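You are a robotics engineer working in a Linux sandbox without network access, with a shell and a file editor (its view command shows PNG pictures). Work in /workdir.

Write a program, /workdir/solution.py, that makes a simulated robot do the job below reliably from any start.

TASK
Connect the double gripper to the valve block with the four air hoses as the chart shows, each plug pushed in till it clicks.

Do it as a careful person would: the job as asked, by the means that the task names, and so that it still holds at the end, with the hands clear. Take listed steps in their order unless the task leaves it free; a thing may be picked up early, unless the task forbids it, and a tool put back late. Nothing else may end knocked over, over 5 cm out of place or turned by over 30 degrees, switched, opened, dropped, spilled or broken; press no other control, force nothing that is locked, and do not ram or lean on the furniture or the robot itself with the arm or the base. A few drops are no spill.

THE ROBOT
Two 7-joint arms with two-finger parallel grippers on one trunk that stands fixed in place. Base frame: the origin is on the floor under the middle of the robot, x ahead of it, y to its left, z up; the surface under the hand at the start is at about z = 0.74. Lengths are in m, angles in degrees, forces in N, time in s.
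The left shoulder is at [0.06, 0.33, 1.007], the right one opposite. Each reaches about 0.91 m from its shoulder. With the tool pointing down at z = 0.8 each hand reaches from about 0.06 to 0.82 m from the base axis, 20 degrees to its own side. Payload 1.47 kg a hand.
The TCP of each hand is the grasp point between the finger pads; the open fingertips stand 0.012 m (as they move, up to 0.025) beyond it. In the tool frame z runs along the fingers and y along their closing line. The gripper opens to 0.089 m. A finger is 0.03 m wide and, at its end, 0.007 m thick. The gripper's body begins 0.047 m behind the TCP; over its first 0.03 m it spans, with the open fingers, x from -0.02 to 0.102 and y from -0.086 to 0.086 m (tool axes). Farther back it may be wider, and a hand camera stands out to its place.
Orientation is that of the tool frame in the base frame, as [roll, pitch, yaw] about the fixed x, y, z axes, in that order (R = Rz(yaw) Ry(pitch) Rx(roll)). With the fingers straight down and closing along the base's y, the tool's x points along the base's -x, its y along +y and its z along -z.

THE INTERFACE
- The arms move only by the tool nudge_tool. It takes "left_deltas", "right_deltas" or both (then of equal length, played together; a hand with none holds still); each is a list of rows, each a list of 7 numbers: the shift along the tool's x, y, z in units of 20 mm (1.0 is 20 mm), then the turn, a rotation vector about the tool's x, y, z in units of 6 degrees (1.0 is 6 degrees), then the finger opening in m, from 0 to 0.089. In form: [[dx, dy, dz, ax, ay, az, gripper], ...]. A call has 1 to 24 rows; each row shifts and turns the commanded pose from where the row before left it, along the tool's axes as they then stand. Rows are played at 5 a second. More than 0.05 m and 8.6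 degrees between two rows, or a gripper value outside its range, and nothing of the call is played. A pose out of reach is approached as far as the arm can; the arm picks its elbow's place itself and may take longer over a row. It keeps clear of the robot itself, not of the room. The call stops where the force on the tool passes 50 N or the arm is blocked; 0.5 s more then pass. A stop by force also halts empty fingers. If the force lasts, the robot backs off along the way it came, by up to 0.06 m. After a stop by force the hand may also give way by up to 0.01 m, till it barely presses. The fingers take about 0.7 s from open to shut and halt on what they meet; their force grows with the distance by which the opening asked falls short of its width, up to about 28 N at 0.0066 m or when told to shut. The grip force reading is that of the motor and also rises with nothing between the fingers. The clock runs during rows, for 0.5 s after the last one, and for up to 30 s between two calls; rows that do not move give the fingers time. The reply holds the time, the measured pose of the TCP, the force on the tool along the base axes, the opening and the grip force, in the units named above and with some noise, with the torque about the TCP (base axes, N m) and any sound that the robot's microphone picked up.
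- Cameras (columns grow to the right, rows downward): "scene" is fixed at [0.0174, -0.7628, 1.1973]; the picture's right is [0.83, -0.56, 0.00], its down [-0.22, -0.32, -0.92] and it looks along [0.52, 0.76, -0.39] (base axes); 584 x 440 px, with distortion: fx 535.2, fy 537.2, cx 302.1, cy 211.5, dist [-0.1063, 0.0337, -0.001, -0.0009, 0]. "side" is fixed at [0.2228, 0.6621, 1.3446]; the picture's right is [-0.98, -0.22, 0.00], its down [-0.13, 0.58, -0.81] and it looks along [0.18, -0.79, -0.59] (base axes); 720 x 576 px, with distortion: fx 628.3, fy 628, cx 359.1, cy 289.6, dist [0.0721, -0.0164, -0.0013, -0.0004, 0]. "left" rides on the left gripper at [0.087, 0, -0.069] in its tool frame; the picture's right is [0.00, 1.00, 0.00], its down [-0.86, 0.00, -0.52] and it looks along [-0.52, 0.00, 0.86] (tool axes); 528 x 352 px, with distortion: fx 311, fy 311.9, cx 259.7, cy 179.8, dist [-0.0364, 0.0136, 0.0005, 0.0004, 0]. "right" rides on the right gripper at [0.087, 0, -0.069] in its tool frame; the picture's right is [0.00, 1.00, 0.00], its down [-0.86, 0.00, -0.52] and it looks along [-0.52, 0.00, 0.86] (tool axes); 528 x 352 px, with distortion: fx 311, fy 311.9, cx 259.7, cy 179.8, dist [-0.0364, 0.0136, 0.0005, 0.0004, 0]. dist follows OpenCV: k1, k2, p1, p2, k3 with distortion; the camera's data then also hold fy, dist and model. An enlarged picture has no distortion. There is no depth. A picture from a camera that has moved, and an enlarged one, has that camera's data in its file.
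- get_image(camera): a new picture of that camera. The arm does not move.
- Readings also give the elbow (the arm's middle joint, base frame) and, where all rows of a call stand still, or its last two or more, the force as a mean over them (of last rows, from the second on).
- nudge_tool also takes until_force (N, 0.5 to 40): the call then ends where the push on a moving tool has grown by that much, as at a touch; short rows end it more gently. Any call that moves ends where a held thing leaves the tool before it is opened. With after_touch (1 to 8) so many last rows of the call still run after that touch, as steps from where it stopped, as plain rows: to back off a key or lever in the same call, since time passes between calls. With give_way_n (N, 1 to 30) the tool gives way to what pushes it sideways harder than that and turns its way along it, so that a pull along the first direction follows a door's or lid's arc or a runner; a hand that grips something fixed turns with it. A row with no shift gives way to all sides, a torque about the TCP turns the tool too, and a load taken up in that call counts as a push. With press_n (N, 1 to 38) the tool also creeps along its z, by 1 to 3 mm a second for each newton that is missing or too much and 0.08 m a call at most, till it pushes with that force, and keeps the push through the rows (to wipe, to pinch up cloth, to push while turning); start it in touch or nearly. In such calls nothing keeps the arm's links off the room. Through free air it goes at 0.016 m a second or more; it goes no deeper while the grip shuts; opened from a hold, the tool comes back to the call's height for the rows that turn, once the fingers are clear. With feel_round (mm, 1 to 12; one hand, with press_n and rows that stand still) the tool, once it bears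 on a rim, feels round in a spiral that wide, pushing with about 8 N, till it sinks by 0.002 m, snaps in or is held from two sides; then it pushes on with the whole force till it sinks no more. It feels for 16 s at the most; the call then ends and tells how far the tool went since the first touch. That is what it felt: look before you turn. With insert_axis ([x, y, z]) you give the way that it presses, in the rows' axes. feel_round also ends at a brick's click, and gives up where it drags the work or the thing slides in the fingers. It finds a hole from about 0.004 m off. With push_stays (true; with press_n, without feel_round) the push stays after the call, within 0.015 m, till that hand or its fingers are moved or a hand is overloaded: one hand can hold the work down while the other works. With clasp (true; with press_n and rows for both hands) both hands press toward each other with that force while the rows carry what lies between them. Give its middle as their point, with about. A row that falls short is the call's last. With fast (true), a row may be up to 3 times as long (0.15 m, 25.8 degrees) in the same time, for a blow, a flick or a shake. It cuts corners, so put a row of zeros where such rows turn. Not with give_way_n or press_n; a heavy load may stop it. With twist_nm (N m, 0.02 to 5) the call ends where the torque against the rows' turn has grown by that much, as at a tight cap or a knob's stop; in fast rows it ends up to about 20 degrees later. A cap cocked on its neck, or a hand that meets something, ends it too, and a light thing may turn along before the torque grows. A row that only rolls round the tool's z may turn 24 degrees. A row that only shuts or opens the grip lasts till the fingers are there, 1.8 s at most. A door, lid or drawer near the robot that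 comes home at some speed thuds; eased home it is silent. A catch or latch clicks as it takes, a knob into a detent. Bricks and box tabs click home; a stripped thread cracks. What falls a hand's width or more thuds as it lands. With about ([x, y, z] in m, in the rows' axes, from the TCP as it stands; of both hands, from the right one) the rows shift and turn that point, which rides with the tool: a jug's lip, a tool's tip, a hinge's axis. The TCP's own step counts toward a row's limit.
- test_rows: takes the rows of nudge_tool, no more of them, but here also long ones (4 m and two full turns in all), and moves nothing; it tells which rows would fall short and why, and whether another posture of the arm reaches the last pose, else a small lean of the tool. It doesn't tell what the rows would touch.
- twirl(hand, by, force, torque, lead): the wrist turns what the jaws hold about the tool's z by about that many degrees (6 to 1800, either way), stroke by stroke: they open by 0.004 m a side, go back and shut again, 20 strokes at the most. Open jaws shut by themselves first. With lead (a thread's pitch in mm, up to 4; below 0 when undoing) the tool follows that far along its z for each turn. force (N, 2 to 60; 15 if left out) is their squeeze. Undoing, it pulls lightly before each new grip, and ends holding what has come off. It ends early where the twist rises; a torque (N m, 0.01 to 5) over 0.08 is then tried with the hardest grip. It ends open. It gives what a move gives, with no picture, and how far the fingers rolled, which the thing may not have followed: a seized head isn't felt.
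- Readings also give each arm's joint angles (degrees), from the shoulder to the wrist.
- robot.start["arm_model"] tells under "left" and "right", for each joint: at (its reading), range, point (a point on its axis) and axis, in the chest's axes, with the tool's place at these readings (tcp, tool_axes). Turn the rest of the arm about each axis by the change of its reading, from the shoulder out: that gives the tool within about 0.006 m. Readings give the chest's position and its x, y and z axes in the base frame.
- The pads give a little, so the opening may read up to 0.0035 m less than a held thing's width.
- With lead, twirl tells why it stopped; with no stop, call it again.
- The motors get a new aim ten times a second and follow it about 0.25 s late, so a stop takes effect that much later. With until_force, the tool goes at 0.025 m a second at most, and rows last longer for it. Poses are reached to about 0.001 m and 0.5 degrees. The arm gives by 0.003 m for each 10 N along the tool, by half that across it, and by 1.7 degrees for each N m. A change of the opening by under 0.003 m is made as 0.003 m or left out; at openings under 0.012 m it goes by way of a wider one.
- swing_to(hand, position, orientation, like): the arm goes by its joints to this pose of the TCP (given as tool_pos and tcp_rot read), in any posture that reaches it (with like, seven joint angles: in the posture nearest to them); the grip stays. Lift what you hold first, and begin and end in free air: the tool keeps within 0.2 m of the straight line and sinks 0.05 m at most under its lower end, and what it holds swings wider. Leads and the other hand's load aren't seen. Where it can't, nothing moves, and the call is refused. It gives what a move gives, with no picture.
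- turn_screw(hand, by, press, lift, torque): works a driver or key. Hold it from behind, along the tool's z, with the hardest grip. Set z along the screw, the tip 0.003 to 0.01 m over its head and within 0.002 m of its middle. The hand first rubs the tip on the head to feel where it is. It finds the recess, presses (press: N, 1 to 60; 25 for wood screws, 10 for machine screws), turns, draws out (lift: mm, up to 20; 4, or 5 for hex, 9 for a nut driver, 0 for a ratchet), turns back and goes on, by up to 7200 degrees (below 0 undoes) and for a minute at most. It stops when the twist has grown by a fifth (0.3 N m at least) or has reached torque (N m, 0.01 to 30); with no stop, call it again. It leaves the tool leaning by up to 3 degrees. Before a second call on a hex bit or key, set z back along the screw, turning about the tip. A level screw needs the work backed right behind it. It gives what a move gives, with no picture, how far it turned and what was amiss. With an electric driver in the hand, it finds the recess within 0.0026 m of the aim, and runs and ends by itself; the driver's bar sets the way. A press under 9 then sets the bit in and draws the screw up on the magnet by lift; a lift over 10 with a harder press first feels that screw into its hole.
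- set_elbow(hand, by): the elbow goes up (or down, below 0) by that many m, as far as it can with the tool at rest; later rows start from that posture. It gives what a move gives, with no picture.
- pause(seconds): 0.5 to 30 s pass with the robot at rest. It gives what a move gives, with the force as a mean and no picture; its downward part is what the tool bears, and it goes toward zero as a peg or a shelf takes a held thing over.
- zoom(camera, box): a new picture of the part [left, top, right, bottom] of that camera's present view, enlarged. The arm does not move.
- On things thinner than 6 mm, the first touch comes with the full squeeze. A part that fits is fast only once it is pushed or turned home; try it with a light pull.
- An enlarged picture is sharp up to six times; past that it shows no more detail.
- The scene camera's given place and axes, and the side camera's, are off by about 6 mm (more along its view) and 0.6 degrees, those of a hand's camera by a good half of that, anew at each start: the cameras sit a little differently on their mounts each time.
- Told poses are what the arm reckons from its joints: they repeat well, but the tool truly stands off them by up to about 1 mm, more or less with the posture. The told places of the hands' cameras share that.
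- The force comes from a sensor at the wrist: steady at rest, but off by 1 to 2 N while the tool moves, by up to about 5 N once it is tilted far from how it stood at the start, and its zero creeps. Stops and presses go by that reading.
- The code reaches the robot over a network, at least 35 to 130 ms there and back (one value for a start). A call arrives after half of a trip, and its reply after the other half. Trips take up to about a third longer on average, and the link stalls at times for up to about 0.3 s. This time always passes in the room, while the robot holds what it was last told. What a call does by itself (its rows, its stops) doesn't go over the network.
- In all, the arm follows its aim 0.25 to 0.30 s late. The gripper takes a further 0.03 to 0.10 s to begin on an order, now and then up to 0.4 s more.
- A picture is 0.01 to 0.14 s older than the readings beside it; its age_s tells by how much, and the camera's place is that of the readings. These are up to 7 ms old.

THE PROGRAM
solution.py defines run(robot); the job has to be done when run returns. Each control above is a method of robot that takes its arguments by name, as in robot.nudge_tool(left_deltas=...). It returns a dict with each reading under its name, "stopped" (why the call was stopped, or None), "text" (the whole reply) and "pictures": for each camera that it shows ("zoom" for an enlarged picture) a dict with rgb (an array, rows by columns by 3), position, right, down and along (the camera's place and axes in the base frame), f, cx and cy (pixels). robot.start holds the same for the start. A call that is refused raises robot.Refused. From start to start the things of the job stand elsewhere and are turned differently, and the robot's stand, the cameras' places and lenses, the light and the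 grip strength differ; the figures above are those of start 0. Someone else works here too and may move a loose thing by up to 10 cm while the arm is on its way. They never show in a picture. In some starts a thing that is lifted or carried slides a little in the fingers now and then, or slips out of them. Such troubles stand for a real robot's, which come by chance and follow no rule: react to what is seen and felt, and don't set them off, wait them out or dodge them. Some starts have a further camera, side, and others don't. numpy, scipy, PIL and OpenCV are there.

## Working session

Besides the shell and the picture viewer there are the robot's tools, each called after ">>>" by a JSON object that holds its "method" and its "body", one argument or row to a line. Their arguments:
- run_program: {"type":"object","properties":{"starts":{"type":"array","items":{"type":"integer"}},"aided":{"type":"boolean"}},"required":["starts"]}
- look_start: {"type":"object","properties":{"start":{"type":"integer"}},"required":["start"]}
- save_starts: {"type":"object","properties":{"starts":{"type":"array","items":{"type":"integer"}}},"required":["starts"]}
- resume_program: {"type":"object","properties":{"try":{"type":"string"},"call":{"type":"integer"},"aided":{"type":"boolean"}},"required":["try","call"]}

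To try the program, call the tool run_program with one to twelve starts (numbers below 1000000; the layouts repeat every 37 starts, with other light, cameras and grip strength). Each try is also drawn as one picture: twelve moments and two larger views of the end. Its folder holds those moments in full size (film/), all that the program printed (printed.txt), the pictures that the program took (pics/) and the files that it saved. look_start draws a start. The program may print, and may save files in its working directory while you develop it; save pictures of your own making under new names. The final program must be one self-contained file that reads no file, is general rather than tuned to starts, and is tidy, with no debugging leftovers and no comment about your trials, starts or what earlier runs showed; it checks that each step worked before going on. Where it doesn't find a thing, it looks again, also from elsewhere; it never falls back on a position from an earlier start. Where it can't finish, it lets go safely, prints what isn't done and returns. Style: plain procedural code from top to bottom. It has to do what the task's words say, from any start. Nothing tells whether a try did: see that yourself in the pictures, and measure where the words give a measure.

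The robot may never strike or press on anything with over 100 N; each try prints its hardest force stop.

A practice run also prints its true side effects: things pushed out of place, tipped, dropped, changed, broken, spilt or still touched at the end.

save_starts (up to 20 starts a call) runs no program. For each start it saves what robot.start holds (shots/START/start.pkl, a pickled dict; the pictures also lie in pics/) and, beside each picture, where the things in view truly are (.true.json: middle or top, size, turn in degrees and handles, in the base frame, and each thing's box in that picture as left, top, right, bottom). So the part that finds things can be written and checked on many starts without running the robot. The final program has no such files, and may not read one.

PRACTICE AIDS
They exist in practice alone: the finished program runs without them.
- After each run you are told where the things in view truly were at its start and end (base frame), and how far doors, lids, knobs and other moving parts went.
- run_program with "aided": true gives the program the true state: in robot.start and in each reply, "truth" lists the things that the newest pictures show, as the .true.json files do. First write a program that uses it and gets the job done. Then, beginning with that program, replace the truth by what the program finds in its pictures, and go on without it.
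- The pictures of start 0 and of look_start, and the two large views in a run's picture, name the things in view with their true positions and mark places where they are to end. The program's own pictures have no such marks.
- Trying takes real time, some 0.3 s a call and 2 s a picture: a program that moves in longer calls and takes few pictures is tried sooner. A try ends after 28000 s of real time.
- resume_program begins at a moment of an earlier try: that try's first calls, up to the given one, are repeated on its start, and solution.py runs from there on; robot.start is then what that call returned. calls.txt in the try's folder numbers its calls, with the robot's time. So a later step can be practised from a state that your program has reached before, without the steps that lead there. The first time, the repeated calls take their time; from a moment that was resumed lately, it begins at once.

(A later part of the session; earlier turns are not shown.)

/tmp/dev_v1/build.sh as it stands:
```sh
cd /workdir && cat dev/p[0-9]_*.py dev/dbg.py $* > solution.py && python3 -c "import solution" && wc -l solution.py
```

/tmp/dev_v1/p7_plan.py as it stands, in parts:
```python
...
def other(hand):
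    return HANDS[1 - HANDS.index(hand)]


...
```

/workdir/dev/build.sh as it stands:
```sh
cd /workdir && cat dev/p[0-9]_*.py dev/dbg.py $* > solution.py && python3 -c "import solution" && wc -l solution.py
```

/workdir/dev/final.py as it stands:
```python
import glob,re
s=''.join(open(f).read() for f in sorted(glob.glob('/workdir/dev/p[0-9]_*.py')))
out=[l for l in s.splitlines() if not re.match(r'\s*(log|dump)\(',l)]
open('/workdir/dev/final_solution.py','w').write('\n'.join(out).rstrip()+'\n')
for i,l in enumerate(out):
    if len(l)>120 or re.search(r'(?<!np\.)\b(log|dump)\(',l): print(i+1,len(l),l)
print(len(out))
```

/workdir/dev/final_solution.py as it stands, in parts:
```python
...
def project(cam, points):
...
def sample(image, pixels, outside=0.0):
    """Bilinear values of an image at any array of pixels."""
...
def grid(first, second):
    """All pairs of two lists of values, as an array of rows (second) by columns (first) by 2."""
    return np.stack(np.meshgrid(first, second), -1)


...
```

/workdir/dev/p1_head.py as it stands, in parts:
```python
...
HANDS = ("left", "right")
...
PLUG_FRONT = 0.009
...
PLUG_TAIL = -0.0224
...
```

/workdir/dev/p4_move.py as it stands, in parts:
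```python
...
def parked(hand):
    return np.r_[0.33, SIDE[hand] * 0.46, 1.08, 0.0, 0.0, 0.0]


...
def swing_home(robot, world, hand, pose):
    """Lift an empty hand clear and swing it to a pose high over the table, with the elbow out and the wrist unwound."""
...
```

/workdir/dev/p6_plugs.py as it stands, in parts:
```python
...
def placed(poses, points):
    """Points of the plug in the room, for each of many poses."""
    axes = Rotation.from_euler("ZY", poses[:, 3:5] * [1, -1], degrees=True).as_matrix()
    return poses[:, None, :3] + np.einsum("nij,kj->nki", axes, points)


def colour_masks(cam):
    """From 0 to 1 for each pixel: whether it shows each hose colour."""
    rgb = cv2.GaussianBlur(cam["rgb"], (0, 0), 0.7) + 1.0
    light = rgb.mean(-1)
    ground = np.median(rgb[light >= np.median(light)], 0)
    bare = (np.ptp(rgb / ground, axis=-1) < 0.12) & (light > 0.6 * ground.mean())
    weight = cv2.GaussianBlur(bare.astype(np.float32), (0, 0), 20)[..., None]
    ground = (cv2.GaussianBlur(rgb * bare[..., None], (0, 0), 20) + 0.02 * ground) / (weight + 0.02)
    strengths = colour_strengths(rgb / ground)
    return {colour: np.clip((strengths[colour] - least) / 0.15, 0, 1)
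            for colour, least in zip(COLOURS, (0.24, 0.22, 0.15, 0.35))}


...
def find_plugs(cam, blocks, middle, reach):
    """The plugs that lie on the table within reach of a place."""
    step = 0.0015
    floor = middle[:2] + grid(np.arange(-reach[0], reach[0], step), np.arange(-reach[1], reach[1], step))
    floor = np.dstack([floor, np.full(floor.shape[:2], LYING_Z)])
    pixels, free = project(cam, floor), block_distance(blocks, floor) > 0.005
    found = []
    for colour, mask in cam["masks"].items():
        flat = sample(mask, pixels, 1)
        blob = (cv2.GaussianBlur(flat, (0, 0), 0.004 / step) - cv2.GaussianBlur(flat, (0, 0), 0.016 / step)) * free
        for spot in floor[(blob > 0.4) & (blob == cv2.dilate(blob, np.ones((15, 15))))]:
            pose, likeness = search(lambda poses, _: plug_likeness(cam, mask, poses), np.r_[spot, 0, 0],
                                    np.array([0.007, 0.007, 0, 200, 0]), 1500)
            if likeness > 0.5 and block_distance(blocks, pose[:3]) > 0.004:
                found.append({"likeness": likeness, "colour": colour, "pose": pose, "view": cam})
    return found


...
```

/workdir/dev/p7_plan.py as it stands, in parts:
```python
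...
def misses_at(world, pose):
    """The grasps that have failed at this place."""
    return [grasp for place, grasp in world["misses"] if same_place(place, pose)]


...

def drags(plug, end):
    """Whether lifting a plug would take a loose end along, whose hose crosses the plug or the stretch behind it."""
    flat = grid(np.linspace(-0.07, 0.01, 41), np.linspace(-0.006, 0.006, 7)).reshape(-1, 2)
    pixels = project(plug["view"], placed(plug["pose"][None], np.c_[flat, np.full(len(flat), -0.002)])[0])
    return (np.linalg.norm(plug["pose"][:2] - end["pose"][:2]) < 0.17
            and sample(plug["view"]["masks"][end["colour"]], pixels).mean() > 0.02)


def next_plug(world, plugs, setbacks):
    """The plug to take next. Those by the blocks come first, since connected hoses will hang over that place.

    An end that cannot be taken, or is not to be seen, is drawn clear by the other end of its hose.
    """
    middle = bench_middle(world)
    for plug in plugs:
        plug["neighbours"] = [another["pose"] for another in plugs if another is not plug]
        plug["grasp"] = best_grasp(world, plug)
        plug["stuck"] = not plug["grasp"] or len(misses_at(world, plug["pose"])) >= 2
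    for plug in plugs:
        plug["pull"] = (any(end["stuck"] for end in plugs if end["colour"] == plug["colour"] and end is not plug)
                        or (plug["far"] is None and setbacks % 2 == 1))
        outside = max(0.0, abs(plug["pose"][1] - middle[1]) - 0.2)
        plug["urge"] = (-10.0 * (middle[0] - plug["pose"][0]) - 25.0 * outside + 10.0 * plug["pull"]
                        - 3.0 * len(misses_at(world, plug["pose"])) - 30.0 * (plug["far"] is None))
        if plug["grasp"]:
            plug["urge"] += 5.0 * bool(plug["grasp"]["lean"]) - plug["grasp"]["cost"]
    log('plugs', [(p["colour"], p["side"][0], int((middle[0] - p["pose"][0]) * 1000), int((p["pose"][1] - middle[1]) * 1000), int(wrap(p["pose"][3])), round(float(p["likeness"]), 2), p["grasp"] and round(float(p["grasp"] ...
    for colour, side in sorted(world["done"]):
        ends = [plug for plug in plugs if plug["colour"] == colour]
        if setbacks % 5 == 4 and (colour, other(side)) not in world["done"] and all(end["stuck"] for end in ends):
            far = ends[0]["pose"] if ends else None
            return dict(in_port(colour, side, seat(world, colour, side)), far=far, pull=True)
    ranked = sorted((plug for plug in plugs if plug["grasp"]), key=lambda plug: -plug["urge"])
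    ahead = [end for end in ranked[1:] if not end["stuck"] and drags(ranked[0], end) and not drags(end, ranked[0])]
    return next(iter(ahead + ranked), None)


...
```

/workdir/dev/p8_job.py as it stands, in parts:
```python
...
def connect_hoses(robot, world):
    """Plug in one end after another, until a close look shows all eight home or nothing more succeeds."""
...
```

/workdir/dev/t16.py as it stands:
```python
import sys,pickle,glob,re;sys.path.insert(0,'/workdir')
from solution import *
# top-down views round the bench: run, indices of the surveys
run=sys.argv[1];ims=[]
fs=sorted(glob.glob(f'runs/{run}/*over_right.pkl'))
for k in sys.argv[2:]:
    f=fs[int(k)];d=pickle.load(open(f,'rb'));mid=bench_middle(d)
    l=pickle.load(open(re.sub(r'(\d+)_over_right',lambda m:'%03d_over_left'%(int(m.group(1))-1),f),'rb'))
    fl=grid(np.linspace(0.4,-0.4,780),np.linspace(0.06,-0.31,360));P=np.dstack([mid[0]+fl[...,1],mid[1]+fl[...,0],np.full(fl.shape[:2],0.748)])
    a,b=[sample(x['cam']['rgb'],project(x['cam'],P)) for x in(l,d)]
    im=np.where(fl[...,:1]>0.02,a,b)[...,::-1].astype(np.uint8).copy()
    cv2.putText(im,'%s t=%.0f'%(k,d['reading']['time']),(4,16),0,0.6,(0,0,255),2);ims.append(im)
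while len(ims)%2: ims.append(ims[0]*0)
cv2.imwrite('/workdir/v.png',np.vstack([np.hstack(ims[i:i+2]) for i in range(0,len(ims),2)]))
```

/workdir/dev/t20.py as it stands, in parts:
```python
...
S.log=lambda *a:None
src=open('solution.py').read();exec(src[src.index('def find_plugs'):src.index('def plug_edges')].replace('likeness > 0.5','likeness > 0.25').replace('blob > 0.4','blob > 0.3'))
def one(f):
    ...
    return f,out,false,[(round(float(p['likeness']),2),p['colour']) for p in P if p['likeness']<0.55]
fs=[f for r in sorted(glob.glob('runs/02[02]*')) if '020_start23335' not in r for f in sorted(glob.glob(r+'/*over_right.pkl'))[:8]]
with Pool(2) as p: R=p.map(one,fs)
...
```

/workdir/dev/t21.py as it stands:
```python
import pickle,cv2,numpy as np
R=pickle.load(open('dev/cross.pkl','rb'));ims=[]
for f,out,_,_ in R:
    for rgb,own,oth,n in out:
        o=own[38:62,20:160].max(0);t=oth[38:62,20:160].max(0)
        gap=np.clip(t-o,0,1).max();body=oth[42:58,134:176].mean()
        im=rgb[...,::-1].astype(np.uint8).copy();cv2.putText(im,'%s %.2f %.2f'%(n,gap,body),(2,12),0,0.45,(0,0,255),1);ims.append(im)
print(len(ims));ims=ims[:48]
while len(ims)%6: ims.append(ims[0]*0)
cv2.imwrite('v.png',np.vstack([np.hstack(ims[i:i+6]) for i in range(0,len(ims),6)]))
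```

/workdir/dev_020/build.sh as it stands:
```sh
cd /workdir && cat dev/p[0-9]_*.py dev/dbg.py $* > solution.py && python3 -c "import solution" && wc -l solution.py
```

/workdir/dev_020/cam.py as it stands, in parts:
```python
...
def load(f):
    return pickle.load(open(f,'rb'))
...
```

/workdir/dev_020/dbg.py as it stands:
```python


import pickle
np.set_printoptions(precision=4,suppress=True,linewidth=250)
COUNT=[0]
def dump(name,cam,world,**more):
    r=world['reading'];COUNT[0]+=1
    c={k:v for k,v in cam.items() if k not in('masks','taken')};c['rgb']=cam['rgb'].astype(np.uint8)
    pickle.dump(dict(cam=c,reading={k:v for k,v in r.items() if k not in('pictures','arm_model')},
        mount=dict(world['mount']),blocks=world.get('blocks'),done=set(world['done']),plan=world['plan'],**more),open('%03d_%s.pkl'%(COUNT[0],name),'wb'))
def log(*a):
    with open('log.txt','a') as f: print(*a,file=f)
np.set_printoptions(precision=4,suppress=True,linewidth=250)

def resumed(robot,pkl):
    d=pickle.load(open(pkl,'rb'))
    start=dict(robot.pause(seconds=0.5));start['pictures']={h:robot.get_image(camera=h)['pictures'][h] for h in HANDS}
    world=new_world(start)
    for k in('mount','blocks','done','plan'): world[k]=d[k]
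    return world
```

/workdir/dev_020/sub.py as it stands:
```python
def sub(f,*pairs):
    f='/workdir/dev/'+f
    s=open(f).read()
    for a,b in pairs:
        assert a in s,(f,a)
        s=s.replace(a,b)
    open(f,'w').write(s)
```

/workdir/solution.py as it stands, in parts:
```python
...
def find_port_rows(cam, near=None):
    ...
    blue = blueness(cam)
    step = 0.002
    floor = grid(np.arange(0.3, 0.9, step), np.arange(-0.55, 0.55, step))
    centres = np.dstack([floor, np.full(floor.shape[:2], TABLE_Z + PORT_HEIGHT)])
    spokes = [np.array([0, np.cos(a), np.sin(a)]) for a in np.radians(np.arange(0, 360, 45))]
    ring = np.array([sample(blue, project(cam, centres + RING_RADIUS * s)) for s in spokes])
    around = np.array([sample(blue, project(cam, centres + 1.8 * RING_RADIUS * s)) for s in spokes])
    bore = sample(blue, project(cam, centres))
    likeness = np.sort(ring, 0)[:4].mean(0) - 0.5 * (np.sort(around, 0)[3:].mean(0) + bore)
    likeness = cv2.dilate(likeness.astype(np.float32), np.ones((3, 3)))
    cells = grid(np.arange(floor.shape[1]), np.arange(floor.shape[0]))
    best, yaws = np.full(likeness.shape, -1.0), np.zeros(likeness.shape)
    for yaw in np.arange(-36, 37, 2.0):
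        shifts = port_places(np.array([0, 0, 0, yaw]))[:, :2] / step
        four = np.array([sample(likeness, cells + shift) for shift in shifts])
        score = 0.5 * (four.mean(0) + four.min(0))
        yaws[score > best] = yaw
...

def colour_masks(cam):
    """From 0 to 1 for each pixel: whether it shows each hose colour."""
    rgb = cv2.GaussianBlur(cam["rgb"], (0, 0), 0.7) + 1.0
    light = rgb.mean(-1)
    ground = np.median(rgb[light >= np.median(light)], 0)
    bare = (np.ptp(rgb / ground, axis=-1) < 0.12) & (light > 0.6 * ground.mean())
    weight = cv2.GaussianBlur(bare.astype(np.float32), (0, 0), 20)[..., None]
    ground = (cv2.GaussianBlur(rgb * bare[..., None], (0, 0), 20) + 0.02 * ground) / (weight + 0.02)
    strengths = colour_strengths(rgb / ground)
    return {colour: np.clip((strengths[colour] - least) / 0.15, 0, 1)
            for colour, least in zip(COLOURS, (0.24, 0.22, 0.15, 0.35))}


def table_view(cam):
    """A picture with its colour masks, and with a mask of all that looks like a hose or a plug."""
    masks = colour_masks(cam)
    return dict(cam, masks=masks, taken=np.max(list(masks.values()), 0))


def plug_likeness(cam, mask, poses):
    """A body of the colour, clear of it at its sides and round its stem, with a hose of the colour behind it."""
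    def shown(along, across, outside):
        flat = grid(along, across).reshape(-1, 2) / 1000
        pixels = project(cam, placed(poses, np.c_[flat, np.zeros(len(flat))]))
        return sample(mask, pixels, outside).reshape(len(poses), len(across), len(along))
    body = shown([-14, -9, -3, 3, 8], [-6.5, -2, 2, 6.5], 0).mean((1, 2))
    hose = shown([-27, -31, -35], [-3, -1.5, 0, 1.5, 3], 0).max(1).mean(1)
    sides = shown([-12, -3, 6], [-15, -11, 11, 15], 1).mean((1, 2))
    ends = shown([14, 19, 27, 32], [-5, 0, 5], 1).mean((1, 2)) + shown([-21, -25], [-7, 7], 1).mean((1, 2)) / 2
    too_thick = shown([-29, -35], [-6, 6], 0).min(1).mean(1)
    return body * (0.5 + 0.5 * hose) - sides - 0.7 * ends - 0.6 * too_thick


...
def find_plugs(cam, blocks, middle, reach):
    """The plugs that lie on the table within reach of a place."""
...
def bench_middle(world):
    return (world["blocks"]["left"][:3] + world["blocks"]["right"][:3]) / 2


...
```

View /workdir/v.png

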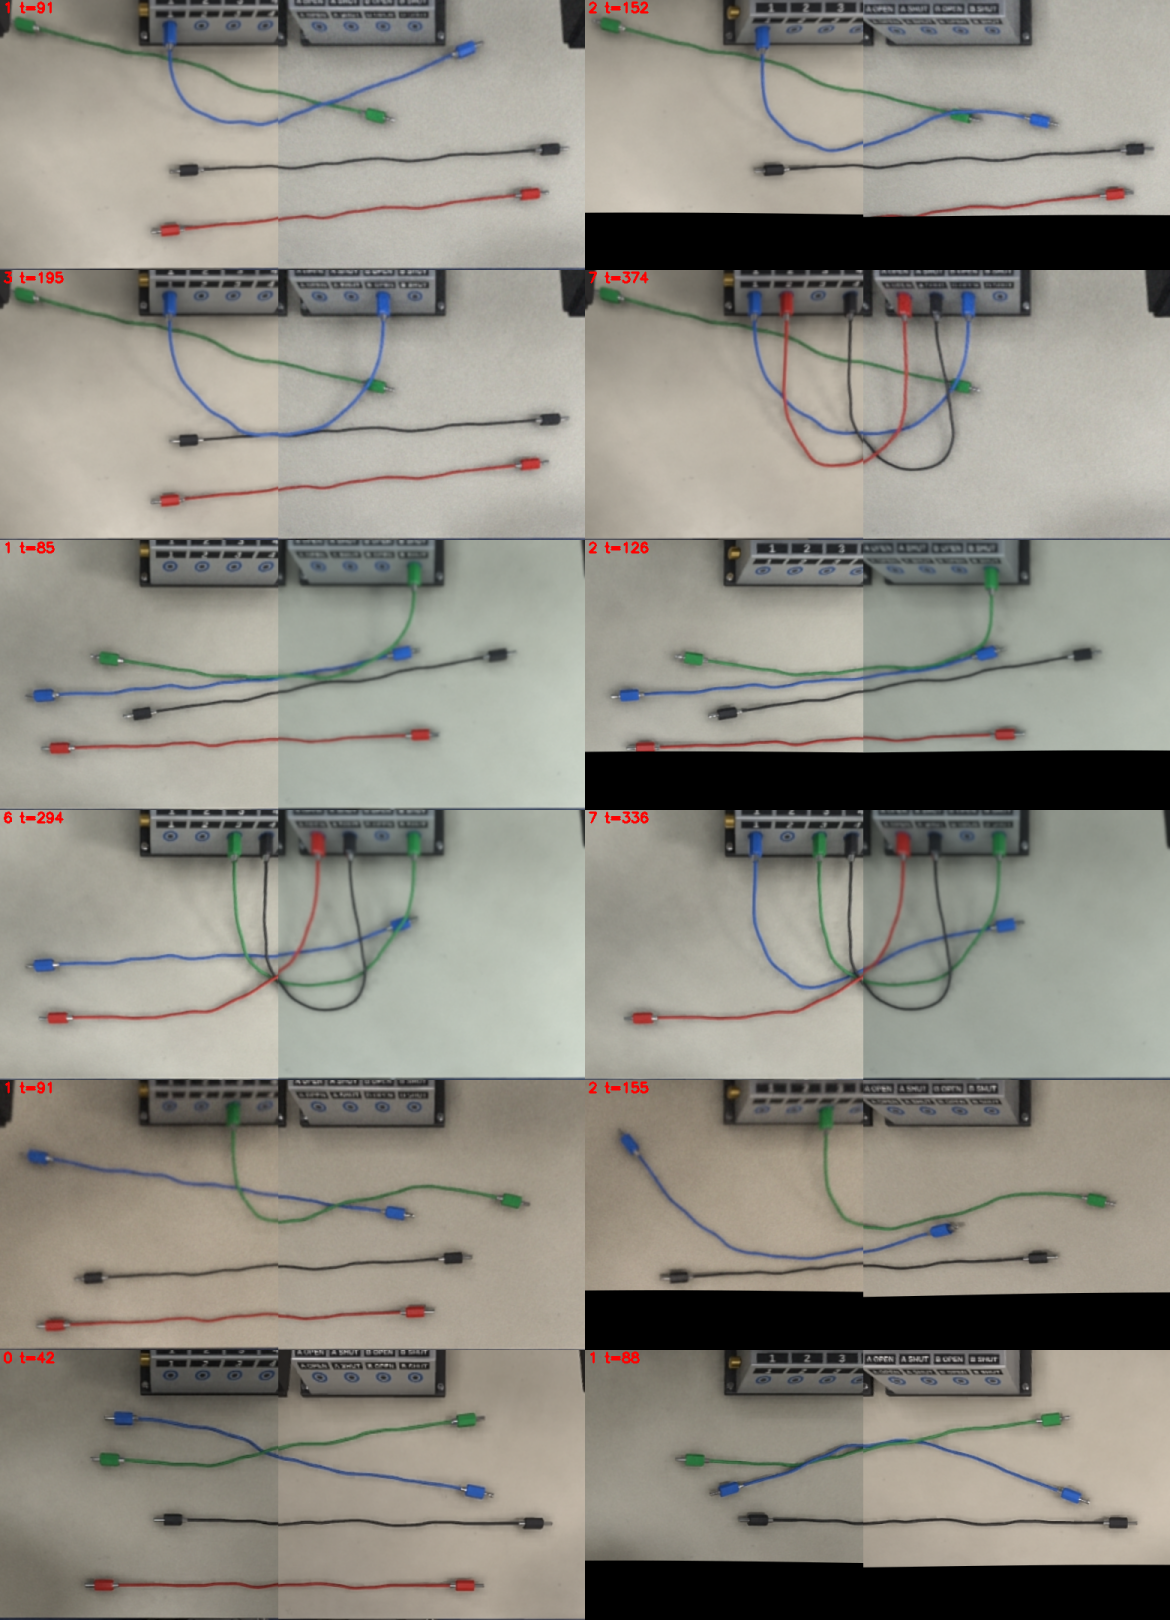

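```bash
cd /workdir; rm v.png; sed -i "s#glob.glob('runs/02\[02\]\*')#glob.glob('runs/022*')#; s#\[:8\]\]#[:6]]#; s#.replace('blob > 0.4','blob > 0.3')##; s#^S.log=#cv2.setNumThreads(1);S.log=#" dev/t20.py; time OMP_NUM_THREADS=1 timeout 560 python3 dev/t20.py && python3 dev/t21.py
```

```text
weak [('264575/015', [(0.52, 'green')]), ('316227/015', [(0.47, 'green')]), ('316227/022', [(0.45, 'green')]), ('316227/029', [(0.47, 'green')]), ('316227/036', [(0.44, 'green')]), ('331662/002', [(0.52, 'green')]), ('331662/016', [(0.5, 'green')]), ('331662/023', [(0.53, 'green')]), ('331662/030', [(0.51, 'green')]), ('538516/015', [(0.26, 'red')])]
false [(0.65, 'black'), (0.59, 'black'), (0.58, 'black'), (0.58, 'black'), (0.58, 'black'), (0.57, 'black'), (0.53, 'black'), (0.52, 'black'), (0.51, 'black'), (0.51, 'black'), (0.5, 'black'), (0.5, 'black'), (0.5, 'black'), (0.5, 'black'), (0.5, 'black'), (0.49, 'black'), (0.49, 'black'), (0.49, 'black'), (0.48, 'black'), (0.48, 'black'), (0.48, 'black'), (0.47, 'black'), (0.47, 'black'), (0.47, 'black'), (0.47, 'black')]
10
real	2m20.913s
user	4m26.856s
sys	0m1.448s
```

View /workdir/v.png

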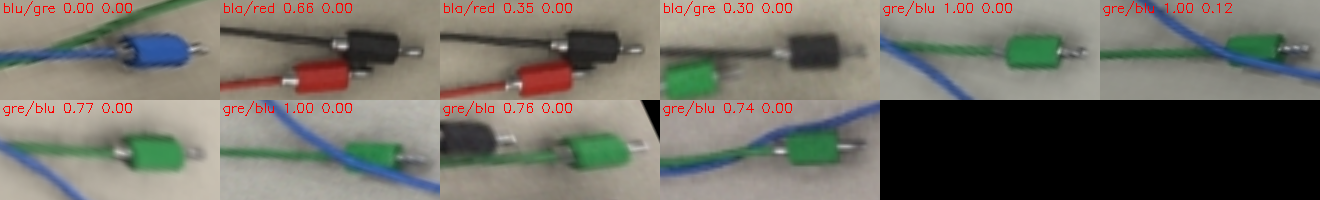

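```bash
cd /workdir; python3 - <<'E'
import pickle
R=pickle.load(open('dev/cross.pkl','rb'))
for c in('blue','red','green'): print(c,sorted([x[0] for r in R for x in r[2] if x[1]==c],reverse=True)[:8])
print([r[0][14:-15] for r in R for o in r[1]])
E
grep -h "^plugs" runs/019*/log.txt runs/02[02]*/log.txt | python3 -c "
import sys,numpy as np,collections
D=collections.defaultdict(list)
for l in sys.stdin:
    for p in eval(l[6:]): D[p[0]].append(p[5])
for k,v in D.items(): print(k,np.percentile(v,[0,1,5,25,50]).round(2))"
```

```text
blue [0.36, 0.36, 0.33, 0.33]
red [0.36, 0.33, 0.31, 0.31, 0.28]
green []
['100003/002', '141421/030', '141421/037', '173205/002', '264575/009', '264575/015', '316227/009', '316227/015', '360555/009', '479583/016']
blue [0.53 0.66 0.73 0.84 0.94]
red [0.76 0.88 0.92 0.95 0.97]
green [0.5  0.52 0.56 0.64 0.7 ]
black [0.7  0.75 0.8  0.9  0.94]
```

```bash
cd /workdir; cat > dev/t22.py <<'E'
import sys,pickle,glob,re;sys.path.insert(0,'/workdir')
import solution as S
from solution import *
cv2.setNumThreads(1)
R=pickle.load(open('dev/cross.pkl','rb'))
for f,out,_,_ in R:
    for rgb,own,oth,n in out:
        A=np.linspace(-0.08,0.03,220);keep=((A>-0.075)&(A<-0.027))
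        gap=np.clip(oth[42:58].max(0)-own[40:60].max(0),0,1)[keep].max();body=oth[42:58,(A>-0.024)&(A<0.009)].max()
        print(n,'%.2f %.2f'%(gap,body),end=' | ')
print()
src=open('solution.py').read()
for least in(0.15,0.11,0.08):
    exec(src[src.index('def colour_masks'):src.index('def plug_likeness')].replace('0.22, 0.15,','0.22, %g,'%least))
    o=[]
    for r in sorted(glob.glob('runs/022*')):
        f=sorted(glob.glob(r+'/*over_right.pkl'))[0];d=pickle.load(open(f,'rb'));c=d['cam'];c['rgb']=c['rgb'].astype(np.float32)
        v=table_view(c);frac=v['masks']['green'].mean();v['masks']={'green':v['masks']['green']}
        o.append(' '.join('%.2f'%p['likeness'] for p in find_plugs(v,d['blocks'],bench_middle(d)+[-0.135,0.03,0],(0.21,0.46)))+' (%.3f)'%frac)
    print(least,o)
E
OMP_NUM_THREADS=1 timeout 500 python3 dev/t22.py
```

```text
blu/gre 0.00 0.00 | bla/red 0.00 0.56 | bla/red 0.00 0.41 | bla/gre 0.00 0.00 | gre/blu 1.00 0.00 | gre/blu 0.76 1.00 | gre/blu 0.94 0.00 | gre/blu 0.69 1.00 | gre/bla 0.92 0.01 | gre/blu 0.00 0.03 | 
0.15 ['0.67 (0.002)', '0.78 0.74 (0.003)', '0.67 (0.001)', '0.81 (0.003)', '0.79 (0.002)', '0.68 (0.001)', '0.75 (0.002)', '0.59 (0.001)', '0.68 0.68 (0.003)', '0.76 (0.002)', '0.52 (0.001)', '0.67 (0.001)']
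0.11 ['0.84 (0.003)', '0.94 0.88 (0.005)', '0.79 (0.002)', '0.96 (0.004)', '0.94 (0.003)', '0.83 (0.002)', '0.92 (0.003)', '0.76 (0.002)', '0.86 0.82 (0.004)', '0.93 (0.003)', '0.68 (0.002)', '0.83 (0.002)']
0.08 ['0.94 (0.004)', '0.97 0.92 (0.006)', '0.87 (0.003)', '0.98 (0.005)', '0.99 (0.004)', '0.94 (0.003)', '0.98 (0.004)', '0.85 (0.003)', '0.96 0.89 (0.005)', '0.98 (0.004)', '0.78 (0.003)', '0.92 (0.003)']
```

```bash
cd /workdir; python3 - <<'E'
exec(open('dev/sub.py').read())
s=open('dev/p7_plan.py').read()
a=s.index('def drags(');b=s.index('def next_plug(')
s=s[:a]+'''def drags(plug, end):
    """Whether a loose end near by would rise with a plug, since its hose lies on the plug or on the hose behind it."""
    def shown(colour, along):
        flat = grid(along, np.linspace(-0.004, 0.004, 9)).reshape(-1, 2)
        pixels = project(plug["view"], placed(plug["pose"][None], np.c_[flat, np.full(len(flat), -0.002)])[0])
        return sample(plug["view"]["masks"][colour], pixels).reshape(9, -1).max(0)
    if end["colour"] == plug["colour"] or np.linalg.norm(plug["pose"][:2] - end["pose"][:2]) > 0.17:
        return False
    hose, body = np.linspace(-0.075, -0.027, 49), np.linspace(PLUG_TAIL, PLUG_FRONT, 32)
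    on_hose = shown(end["colour"], hose) - shown(plug["colour"], hose)
    return on_hose.max() > 0.5 or shown(end["colour"], body).max() > 0.8


'''+s[b:]
open('dev/p7_plan.py','w').write(s)
sub('p7_plan.py',
('''        plug["pull"] = (any(end["stuck"] for end in plugs if end["colour"] == plug["colour"] and end is not plug)
                        or (plug["far"] is None and setbacks % 2 == 1))
''','''        plug["pull"] = plug["far"] is None or any(end["stuck"] for end in plugs if end["pose"] is plug["far"])
'''),
('''                        - 3.0 * len(misses_at(world, plug["pose"])) - 30.0 * (plug["far"] is None))
''','''                        - 3.0 * len(misses_at(world, plug["pose"])))
'''),
('''        if setbacks % 5 == 4 and (colour, other(side)) not in world["done"] and all(end["stuck"] for end in ends):
''','''        hopeless = setbacks % 2 == 0 and not any(end["grasp"] for end in ends)
        stubborn = setbacks % 5 == 4 and all(end["stuck"] for end in ends)
        if (colour, other(side)) not in world["done"] and (hopeless or stubborn):
'''))
sub('p6_plugs.py',("(0.24, 0.22, 0.15, 0.35)","(0.24, 0.22, 0.11, 0.35)"),
('''            if likeness > 0.5 and block_distance''','''            if likeness > (0.5 if colour == "black" else 0.42) and block_distance'''))
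E
cat dev/e11.py; awk '$0 ~ /19[0-9]\.[0-9] s|18[5-9]\.[0-9] s/' runs/022_start264575/calls.txt | cut -c1-100 | head -12; head -3 runs/022_start264575/calls.txt | cut -c1-150
```

```text
def run(robot):
    world=new_world(robot.start);hand='right'
    swing_home(robot,world,'left',parked('left'))
    swing_home(robot,world,hand,np.r_[0.32,-0.2,1.1,0,-10,0])
    first=True
    for yaw,tilt,lean in ((-90,0,0),(-90,0,15),(-90,0,-15),(-90,12,0),(-45,0,0),(-135,0,0),(-180,0,0),(0,0,0)):
        log('yaw',yaw,'tilt',tilt,'lean',lean)
        for x in (0.19,0.22,0.25,0.28,0.31):
            o=''
            for y in (-0.05,-0.12,-0.19,-0.26,-0.33,-0.40,-0.47):
                h=np.r_[x,y,0.91,yaw,0,0];g=np.r_[x,y,0.765,yaw,tilt,lean];here=tool_pose(world,hand)
                r=robot.test_rows(right_deltas=rows_between([here,(here+h)/2,h,np.r_[h[:3],g[3:]],g],0.026))
                bad='short' in r['text'] or 'out of reach' in r['text']
                if first and (bad or y==-0.05): log({k:v for k,v in r.items() if k!='pictures'});first=not bad
                o+=' '+('.' if not bad else 'B' if 'body' in r['text'] else 'J')
            log(x,o)
106 186.0 s nudge_tool
107 187.7 s nudge_tool
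108 189.1 s nudge_tool
109 189.2 s zoom
110 191.3 s nudge_tool
111 192.9 s swing_to
112 194.7 s swing_to
113 196.6 s nudge_tool
114 196.9 s get_image
115 198.7 s get_image
1 3.7 s swing_to
2 8.5 s swing_to
3 8.6 s get_image
```

```bash
cd /workdir; cat > dev/e12.py <<'E'

def run(robot):
    world=resumed(robot,'/workdir/runs/022_start264575/022_over_right.pkl')
    connect_hoses(robot,world)
    for hand in HANDS: swing_home(robot,world,hand,parked(hand))
    print(sorted(world['done']))
E
sh dev/build.sh dev/e12.py; python3 dev/final.py
```

```text
1148 solution.py
1097
```

>>> {"method": "resume_program", "body": {
  "try": "022_start264575",
  "call": 113
}}

```text
start 264575: the program ran to its end; ended at 1005 s after 398 calls; force stops 0; side effects: none; picture: runs/023_start264575/film.png
truly, at the start (base frame, m): blue air hose middle [0.527, -0.135, 0.744]; blue hose plug middle [0.483, 0.11, 0.748], turned -164.0 degrees; blue hose plug middle [0.546, -0.385, 0.748], turned -174.0 degrees; red air hose middle [0.308, -0.178, 0.743]; red hose plug middle [0.283, 0.072, 0.748], turned -174.0 degrees; red hose plug middle [0.333, -0.428, 0.748], turned -174.0 degrees; green air hose middle [0.505, 0.025, 0.743]; green hose plug middle [0.566, 0.268, 0.748], turned 166.0 degrees; green hose plug middle [0.44, -0.217, 0.748], turned 165.0 degrees; black air hose middle [0.38, -0.205, 0.743]; black hose plug middle [0.365, 0.046, 0.748], turned -177.0 degrees; black hose plug middle [0.395, -0.455, 0.748], turned -177.0 degrees
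truly, at the end (base frame, m): blue air hose middle [0.466, -0.105, 0.759]; blue hose plug middle [0.531, 0.07, 0.785], turned 90.0 degrees; blue hose plug middle [0.531, -0.23, 0.785], turned -91.0 degrees; red air hose middle [0.407, -0.076, 0.76]; red hose plug middle [0.531, 0.03, 0.785], turned 90.0 degrees; red hose plug middle [0.531, -0.15, 0.785], turned -90.0 degrees; green air hose middle [0.424, -0.109, 0.76]; green hose plug middle [0.531, -0.01, 0.785], turned 90.0 degrees; green hose plug middle [0.531, -0.27, 0.785], turned -90.0 degrees; black air hose middle [0.44, -0.177, 0.767]; black hose plug middle [0.531, -0.05, 0.785], turned 90.0 degrees; black hose plug middle [0.531, -0.19, 0.785], turned -90.0 degrees; steel pulley middle [0.42, 0.435, 0.749], turned -90.0 degrees; brown sample box lid flap middle [0.44, 0.525, 0.741], turned to 0.0 degrees (shut 90.0, open 0.0); brown sample box right lid wing middle [0.344, 0.613, 0.741], turned to 0.0 degrees (shut 90.0, open 0.0); blue spacer middle [0.51, 0.435, 0.749], turned -90.0 degrees
truly, parts that move: brown sample box lid flap turns from 90 (shut) to 0 (open) degrees: 0 at the start, 0 to 0 on the way, 0 at the end; brown sample box right lid wing turns from 90 (shut) to 0 (open) degrees: 0 at the start, 0 to 0 on the way, 0 at the end
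[('black', 'left'), ('black', 'right'), ('blue', 'left'), ('blue', 'right'), ('green', 'left'), ('green', 'right'), ('red', 'left'), ('red', 'right')]
```

```bash
cd /workdir; python3 dev/sum.py 023; sh dev/build.sh
```

```text
023_start264575  bluL(pull)(port):lay greL:l-15,OK bluL:l8,OK blaL:OK bluR:sh,lay bluR:sh,lay greL(pull)(port):lay greR(port):OK redL:OK bluR:sh,held(1,-6,1),OK greL:OK redR:OK blaR:OK | 928.4 blue', 'right'), ('green', 'left'), ('green', 'right'), ('red', 'left'), ('red', 'right')]
1142 solution.py
```

```bash
cd /workdir; grep -v "^inspect.*False$" runs/023_start264575/log.txt | awk '/^inspect/{ if ($10>0.45 && $8<1.0) next } {print}' | grep -v -E "^(gap|lined|ring|near|down|hover)" | awk '/== take.*blue right/{s=1} /== take.*red left/{s=0} s{print}' | cut -c1-215; python3 dev/t16.py 023_start264575 4 5 6 7 >/dev/null; ls runs/023*/*over_right* | wc -l; python3 - <<'E'
import glob,pickle
print([round(pickle.load(open(f,'rb'))['reading']['time']) for f in sorted(glob.glob('/workdir/runs/023*/*over_right.pkl'))])
E
```

```text
== take 450.2 blue right False None
grip 0.0151 27.6
!move stopped in row 2 (right hand): the force on the tool changed by as much as was asked; the commanded pose now lies on the row's line, as far along as the tool got {'right': array([ -0.0883,   0.0062,  -0.0266, 
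carry False stopped in row 2 (right hand): the force on the tool changed by as much as was asked; the commanded pose now lies on the row's line, as far along as the tool got 0.0151 [3.4, -1.1, -1.3] ['snap'] [-83.  
lay [   0.4328   -0.2892    0.767  -105.2549    0.        0.    ]
!move stopped in row 1 (right hand): the force on the tool changed by as much as was asked; the commanded pose now lies on the row's line, as far along as the tool got {'right': array([-0.0385,  0.067 , -0.0195, 74.
carry False stopped in row 1 (right hand): the force on the tool changed by as much as was asked; the commanded pose now lies on the row's line, as far along as the tool got 0.0151 [3.3, -1.2, -1.8] ['snap'] [-84.  
!move stopped in row 18 (right hand): the force on the tool changed by as much as was asked; the commanded pose now lies on the row's line, as far along as the tool got {'right': array([-0.001 , -0.0007,  0.0066, -0
inspect green right by colour 0 short 1.6 shown 1.00 True
plugs [('blue', 'r', 131, -132, -31, 0.96, 1.1), ('red', 'l', 256, 170, 96, 0.97, 0.0), ('red', 'r', 206, -329, -86, 0.97, 0.0), ('black', 'r', 148, -336, -77, 0.96, 0.0)]
== take 509.1 blue right False None
grip 0.0151 28.4
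!move stopped in row 2 (right hand): the force on the tool changed by as much as was asked; the commanded pose now lies on the row's line, as far along as the tool got {'right': array([ -0.0929,   0.0108,  -0.0311, 
carry False stopped in row 2 (right hand): the force on the tool changed by as much as was asked; the commanded pose now lies on the row's line, as far along as the tool got 0.0151 [4.0, -1.5, -1.3] ['snap'] [-79.  
lay [   0.4134   -0.2894    0.767  -108.0953    0.        0.    ]
!move stopped in row 1 (right hand): the force on the tool changed by as much as was asked; the commanded pose now lies on the row's line, as far along as the tool got {'right': array([-0.0219,  0.0705, -0.023 , 76.
carry False stopped in row 1 (right hand): the force on the tool changed by as much as was asked; the commanded pose now lies on the row's line, as far along as the tool got 0.0151 [5.2, -1.9, -2.0] ['snap'] [-80.  
!move stopped in row 17 (right hand): the force on the tool changed by as much as was asked; the commanded pose now lies on the row's line, as far along as the tool got {'right': array([-0.0008,  0.001 ,  0.009 , -0
inspect green right by colour 0 short 2.3 shown 1.00 True
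plugs [('blue', 'r', 134, -133, -32, 0.96, 0.9), ('red', 'l', 256, 170, 96, 0.98, 0.0), ('red', 'r', 205, -328, -82, 0.99, 0.0), ('black', 'r', 148, -333, -76, 0.99, 0.0)]
== take 584.2 green left True True
grip 0.016 27.6
pull 0.26 0.30388745649899235 110.85081223321149
!move stopped in row 13 (left hand): the force on the tool changed by as much as was asked; the commanded pose now lies on the row's line, as far along as the tool got {'left': array([  0.0809,  -0.1291,   0.0013, -
carry False stopped in row 13 (left hand): the force on the tool changed by as much as was asked; the commanded pose now lies on the row's line, as far along as the tool got 0.016 [1.8, -6.8, 0.1] ['snap', 'pop'] [ 
lay [  0.3527   0.1695   0.767  104.4797   0.       0.    ]
carry True None 0.016 [0.6, -2.5, 0.4] ['snap', 'pop'] [-35. -34.  64. 151.  39.  53. -77.]
!move stopped in row 6 (left hand): the force on the tool changed by as much as was asked; the commanded pose now lies on the row's line, as far along as the tool got {'left': array([ 0.0006, -0.0013,  0.001 ,  0.00
== take 635.5 green right False True
grip 0.0157 28.3
carry True None 0.0157 [-0.6, -0.2, -0.2] ['snap', 'pop', 'pop'] [ -77.   30.   88.  133.  -38.   52. -144.]
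held [ 1.2602 -0.3257 -0.4368 -0.3461  0.8551] 0.66
pushed [ 1.8162 -0.0381  0.8051 -0.0078 -4.245  -0.5998] ['snap'] [-1.8, -0.8, -0.6] [' [0.0112, -0.0001, 0.0015]']  it sank and bears again, or is held from two
plugs [('blue', 'r', 181, -140, -70, 0.97, 1.5), ('red', 'l', 257, 170, 97, 0.99, 0.0), ('red', 'r', 206, -328, -84, 0.99, 0.0), ('green', 'l', 183, 260, 93, 0.99, 0.0), ('black', 'r', 148, -331, -79, 0.98, 0.0)]
== take 761.8 blue right False None
grip 0.0151 27.9
carry True None 0.0151 [-0.3, 0.1, -0.3] ['snap'] [ -69.   44.   89.  130.  -51.   62. -130.]
held [ 1.2421 -0.3286 -6.3425 -0.5815  0.7837] 0.69
pushed [ 5.3861  0.1304  1.2203 -0.0887 -9.2178 -1.1923] ['snap'] [-0.8, -0.4, -0.5] ['h: [0.0143, 0.0001, 0.002]']  it sank and bears again, or is held from two
plugs [('red', 'r', 206, -277, -89, 0.98, 0.0), ('green', 'l', 184, 261, 90, 0.95, 0.0), ('black', 'r', 150, -370, -83, 0.97, 0.0)]
== take 813.4 green left False None
grip 0.0151 28.0
carry True None 0.0151 [-0.1, 0.2, 0.2] ['snap'] [ -14.   39.   63.  106.  -40.   60. -115.]
held [1.6668 0.3254 1.0363 0.4216 0.527 ] 0.71
pushed [ 2.1929 -0.5014  1.3923  0.4412 -4.4738  1.7994] ['snap'] [-1.6, 0.4, 0.1] [' [0.0112, -0.0005, 0.0019]'] it sank and bears again, or is held from two 
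plugs [('red', 'r', 206, -277, -92, 0.98, 0.0), ('black', 'r', 150, -370, -85, 0.97, 0.0)]
== take 868.7 red right False None
grip 0.0151 28.0
carry True None 0.0157 [-0.3, 0.0, -0.2] ['snap'] [ -53.   44.   85.  124.  -51.   63. -121.]
held [ 2.6997 -0.5537 -2.8566 -0.3274  0.9745] 0.69
pushed [ 3.779  -0.1984  0.4836  0.2147 -5.0258 -0.8991] ['snap'] [-1.6, 0.4, -0.8] [' [0.0115, -0.0003, 0.0013]']  it sank and bears again, or is held from two
plugs [('black', 'r', 150, -370, -85, 0.98, 0.0)]
== take 928.4 black right False None
grip 0.0151 28.2
carry True None 0.0151 [-0.3, 0.1, -0.2] ['snap'] [ -62.   45.   88.  128.  -52.   63. -124.]
held [ 3.67   -0.8549 -3.4431 -0.2566  1.2841] 0.67
pushed [ 4.1636 -0.1934 -0.5999 -0.0947 -4.1161 -0.8995] ['snap'] [-1.2, 0.4, -1.0] ['[0.0155, -0.0009, -0.0004]']  it sank and bears again, or is held from two
21
[202, 209, 274, 331, 341, 397, 450, 509, 564, 573, 579, 584, 674, 691, 696, 749, 756, 762, 813, 869, 928]
```

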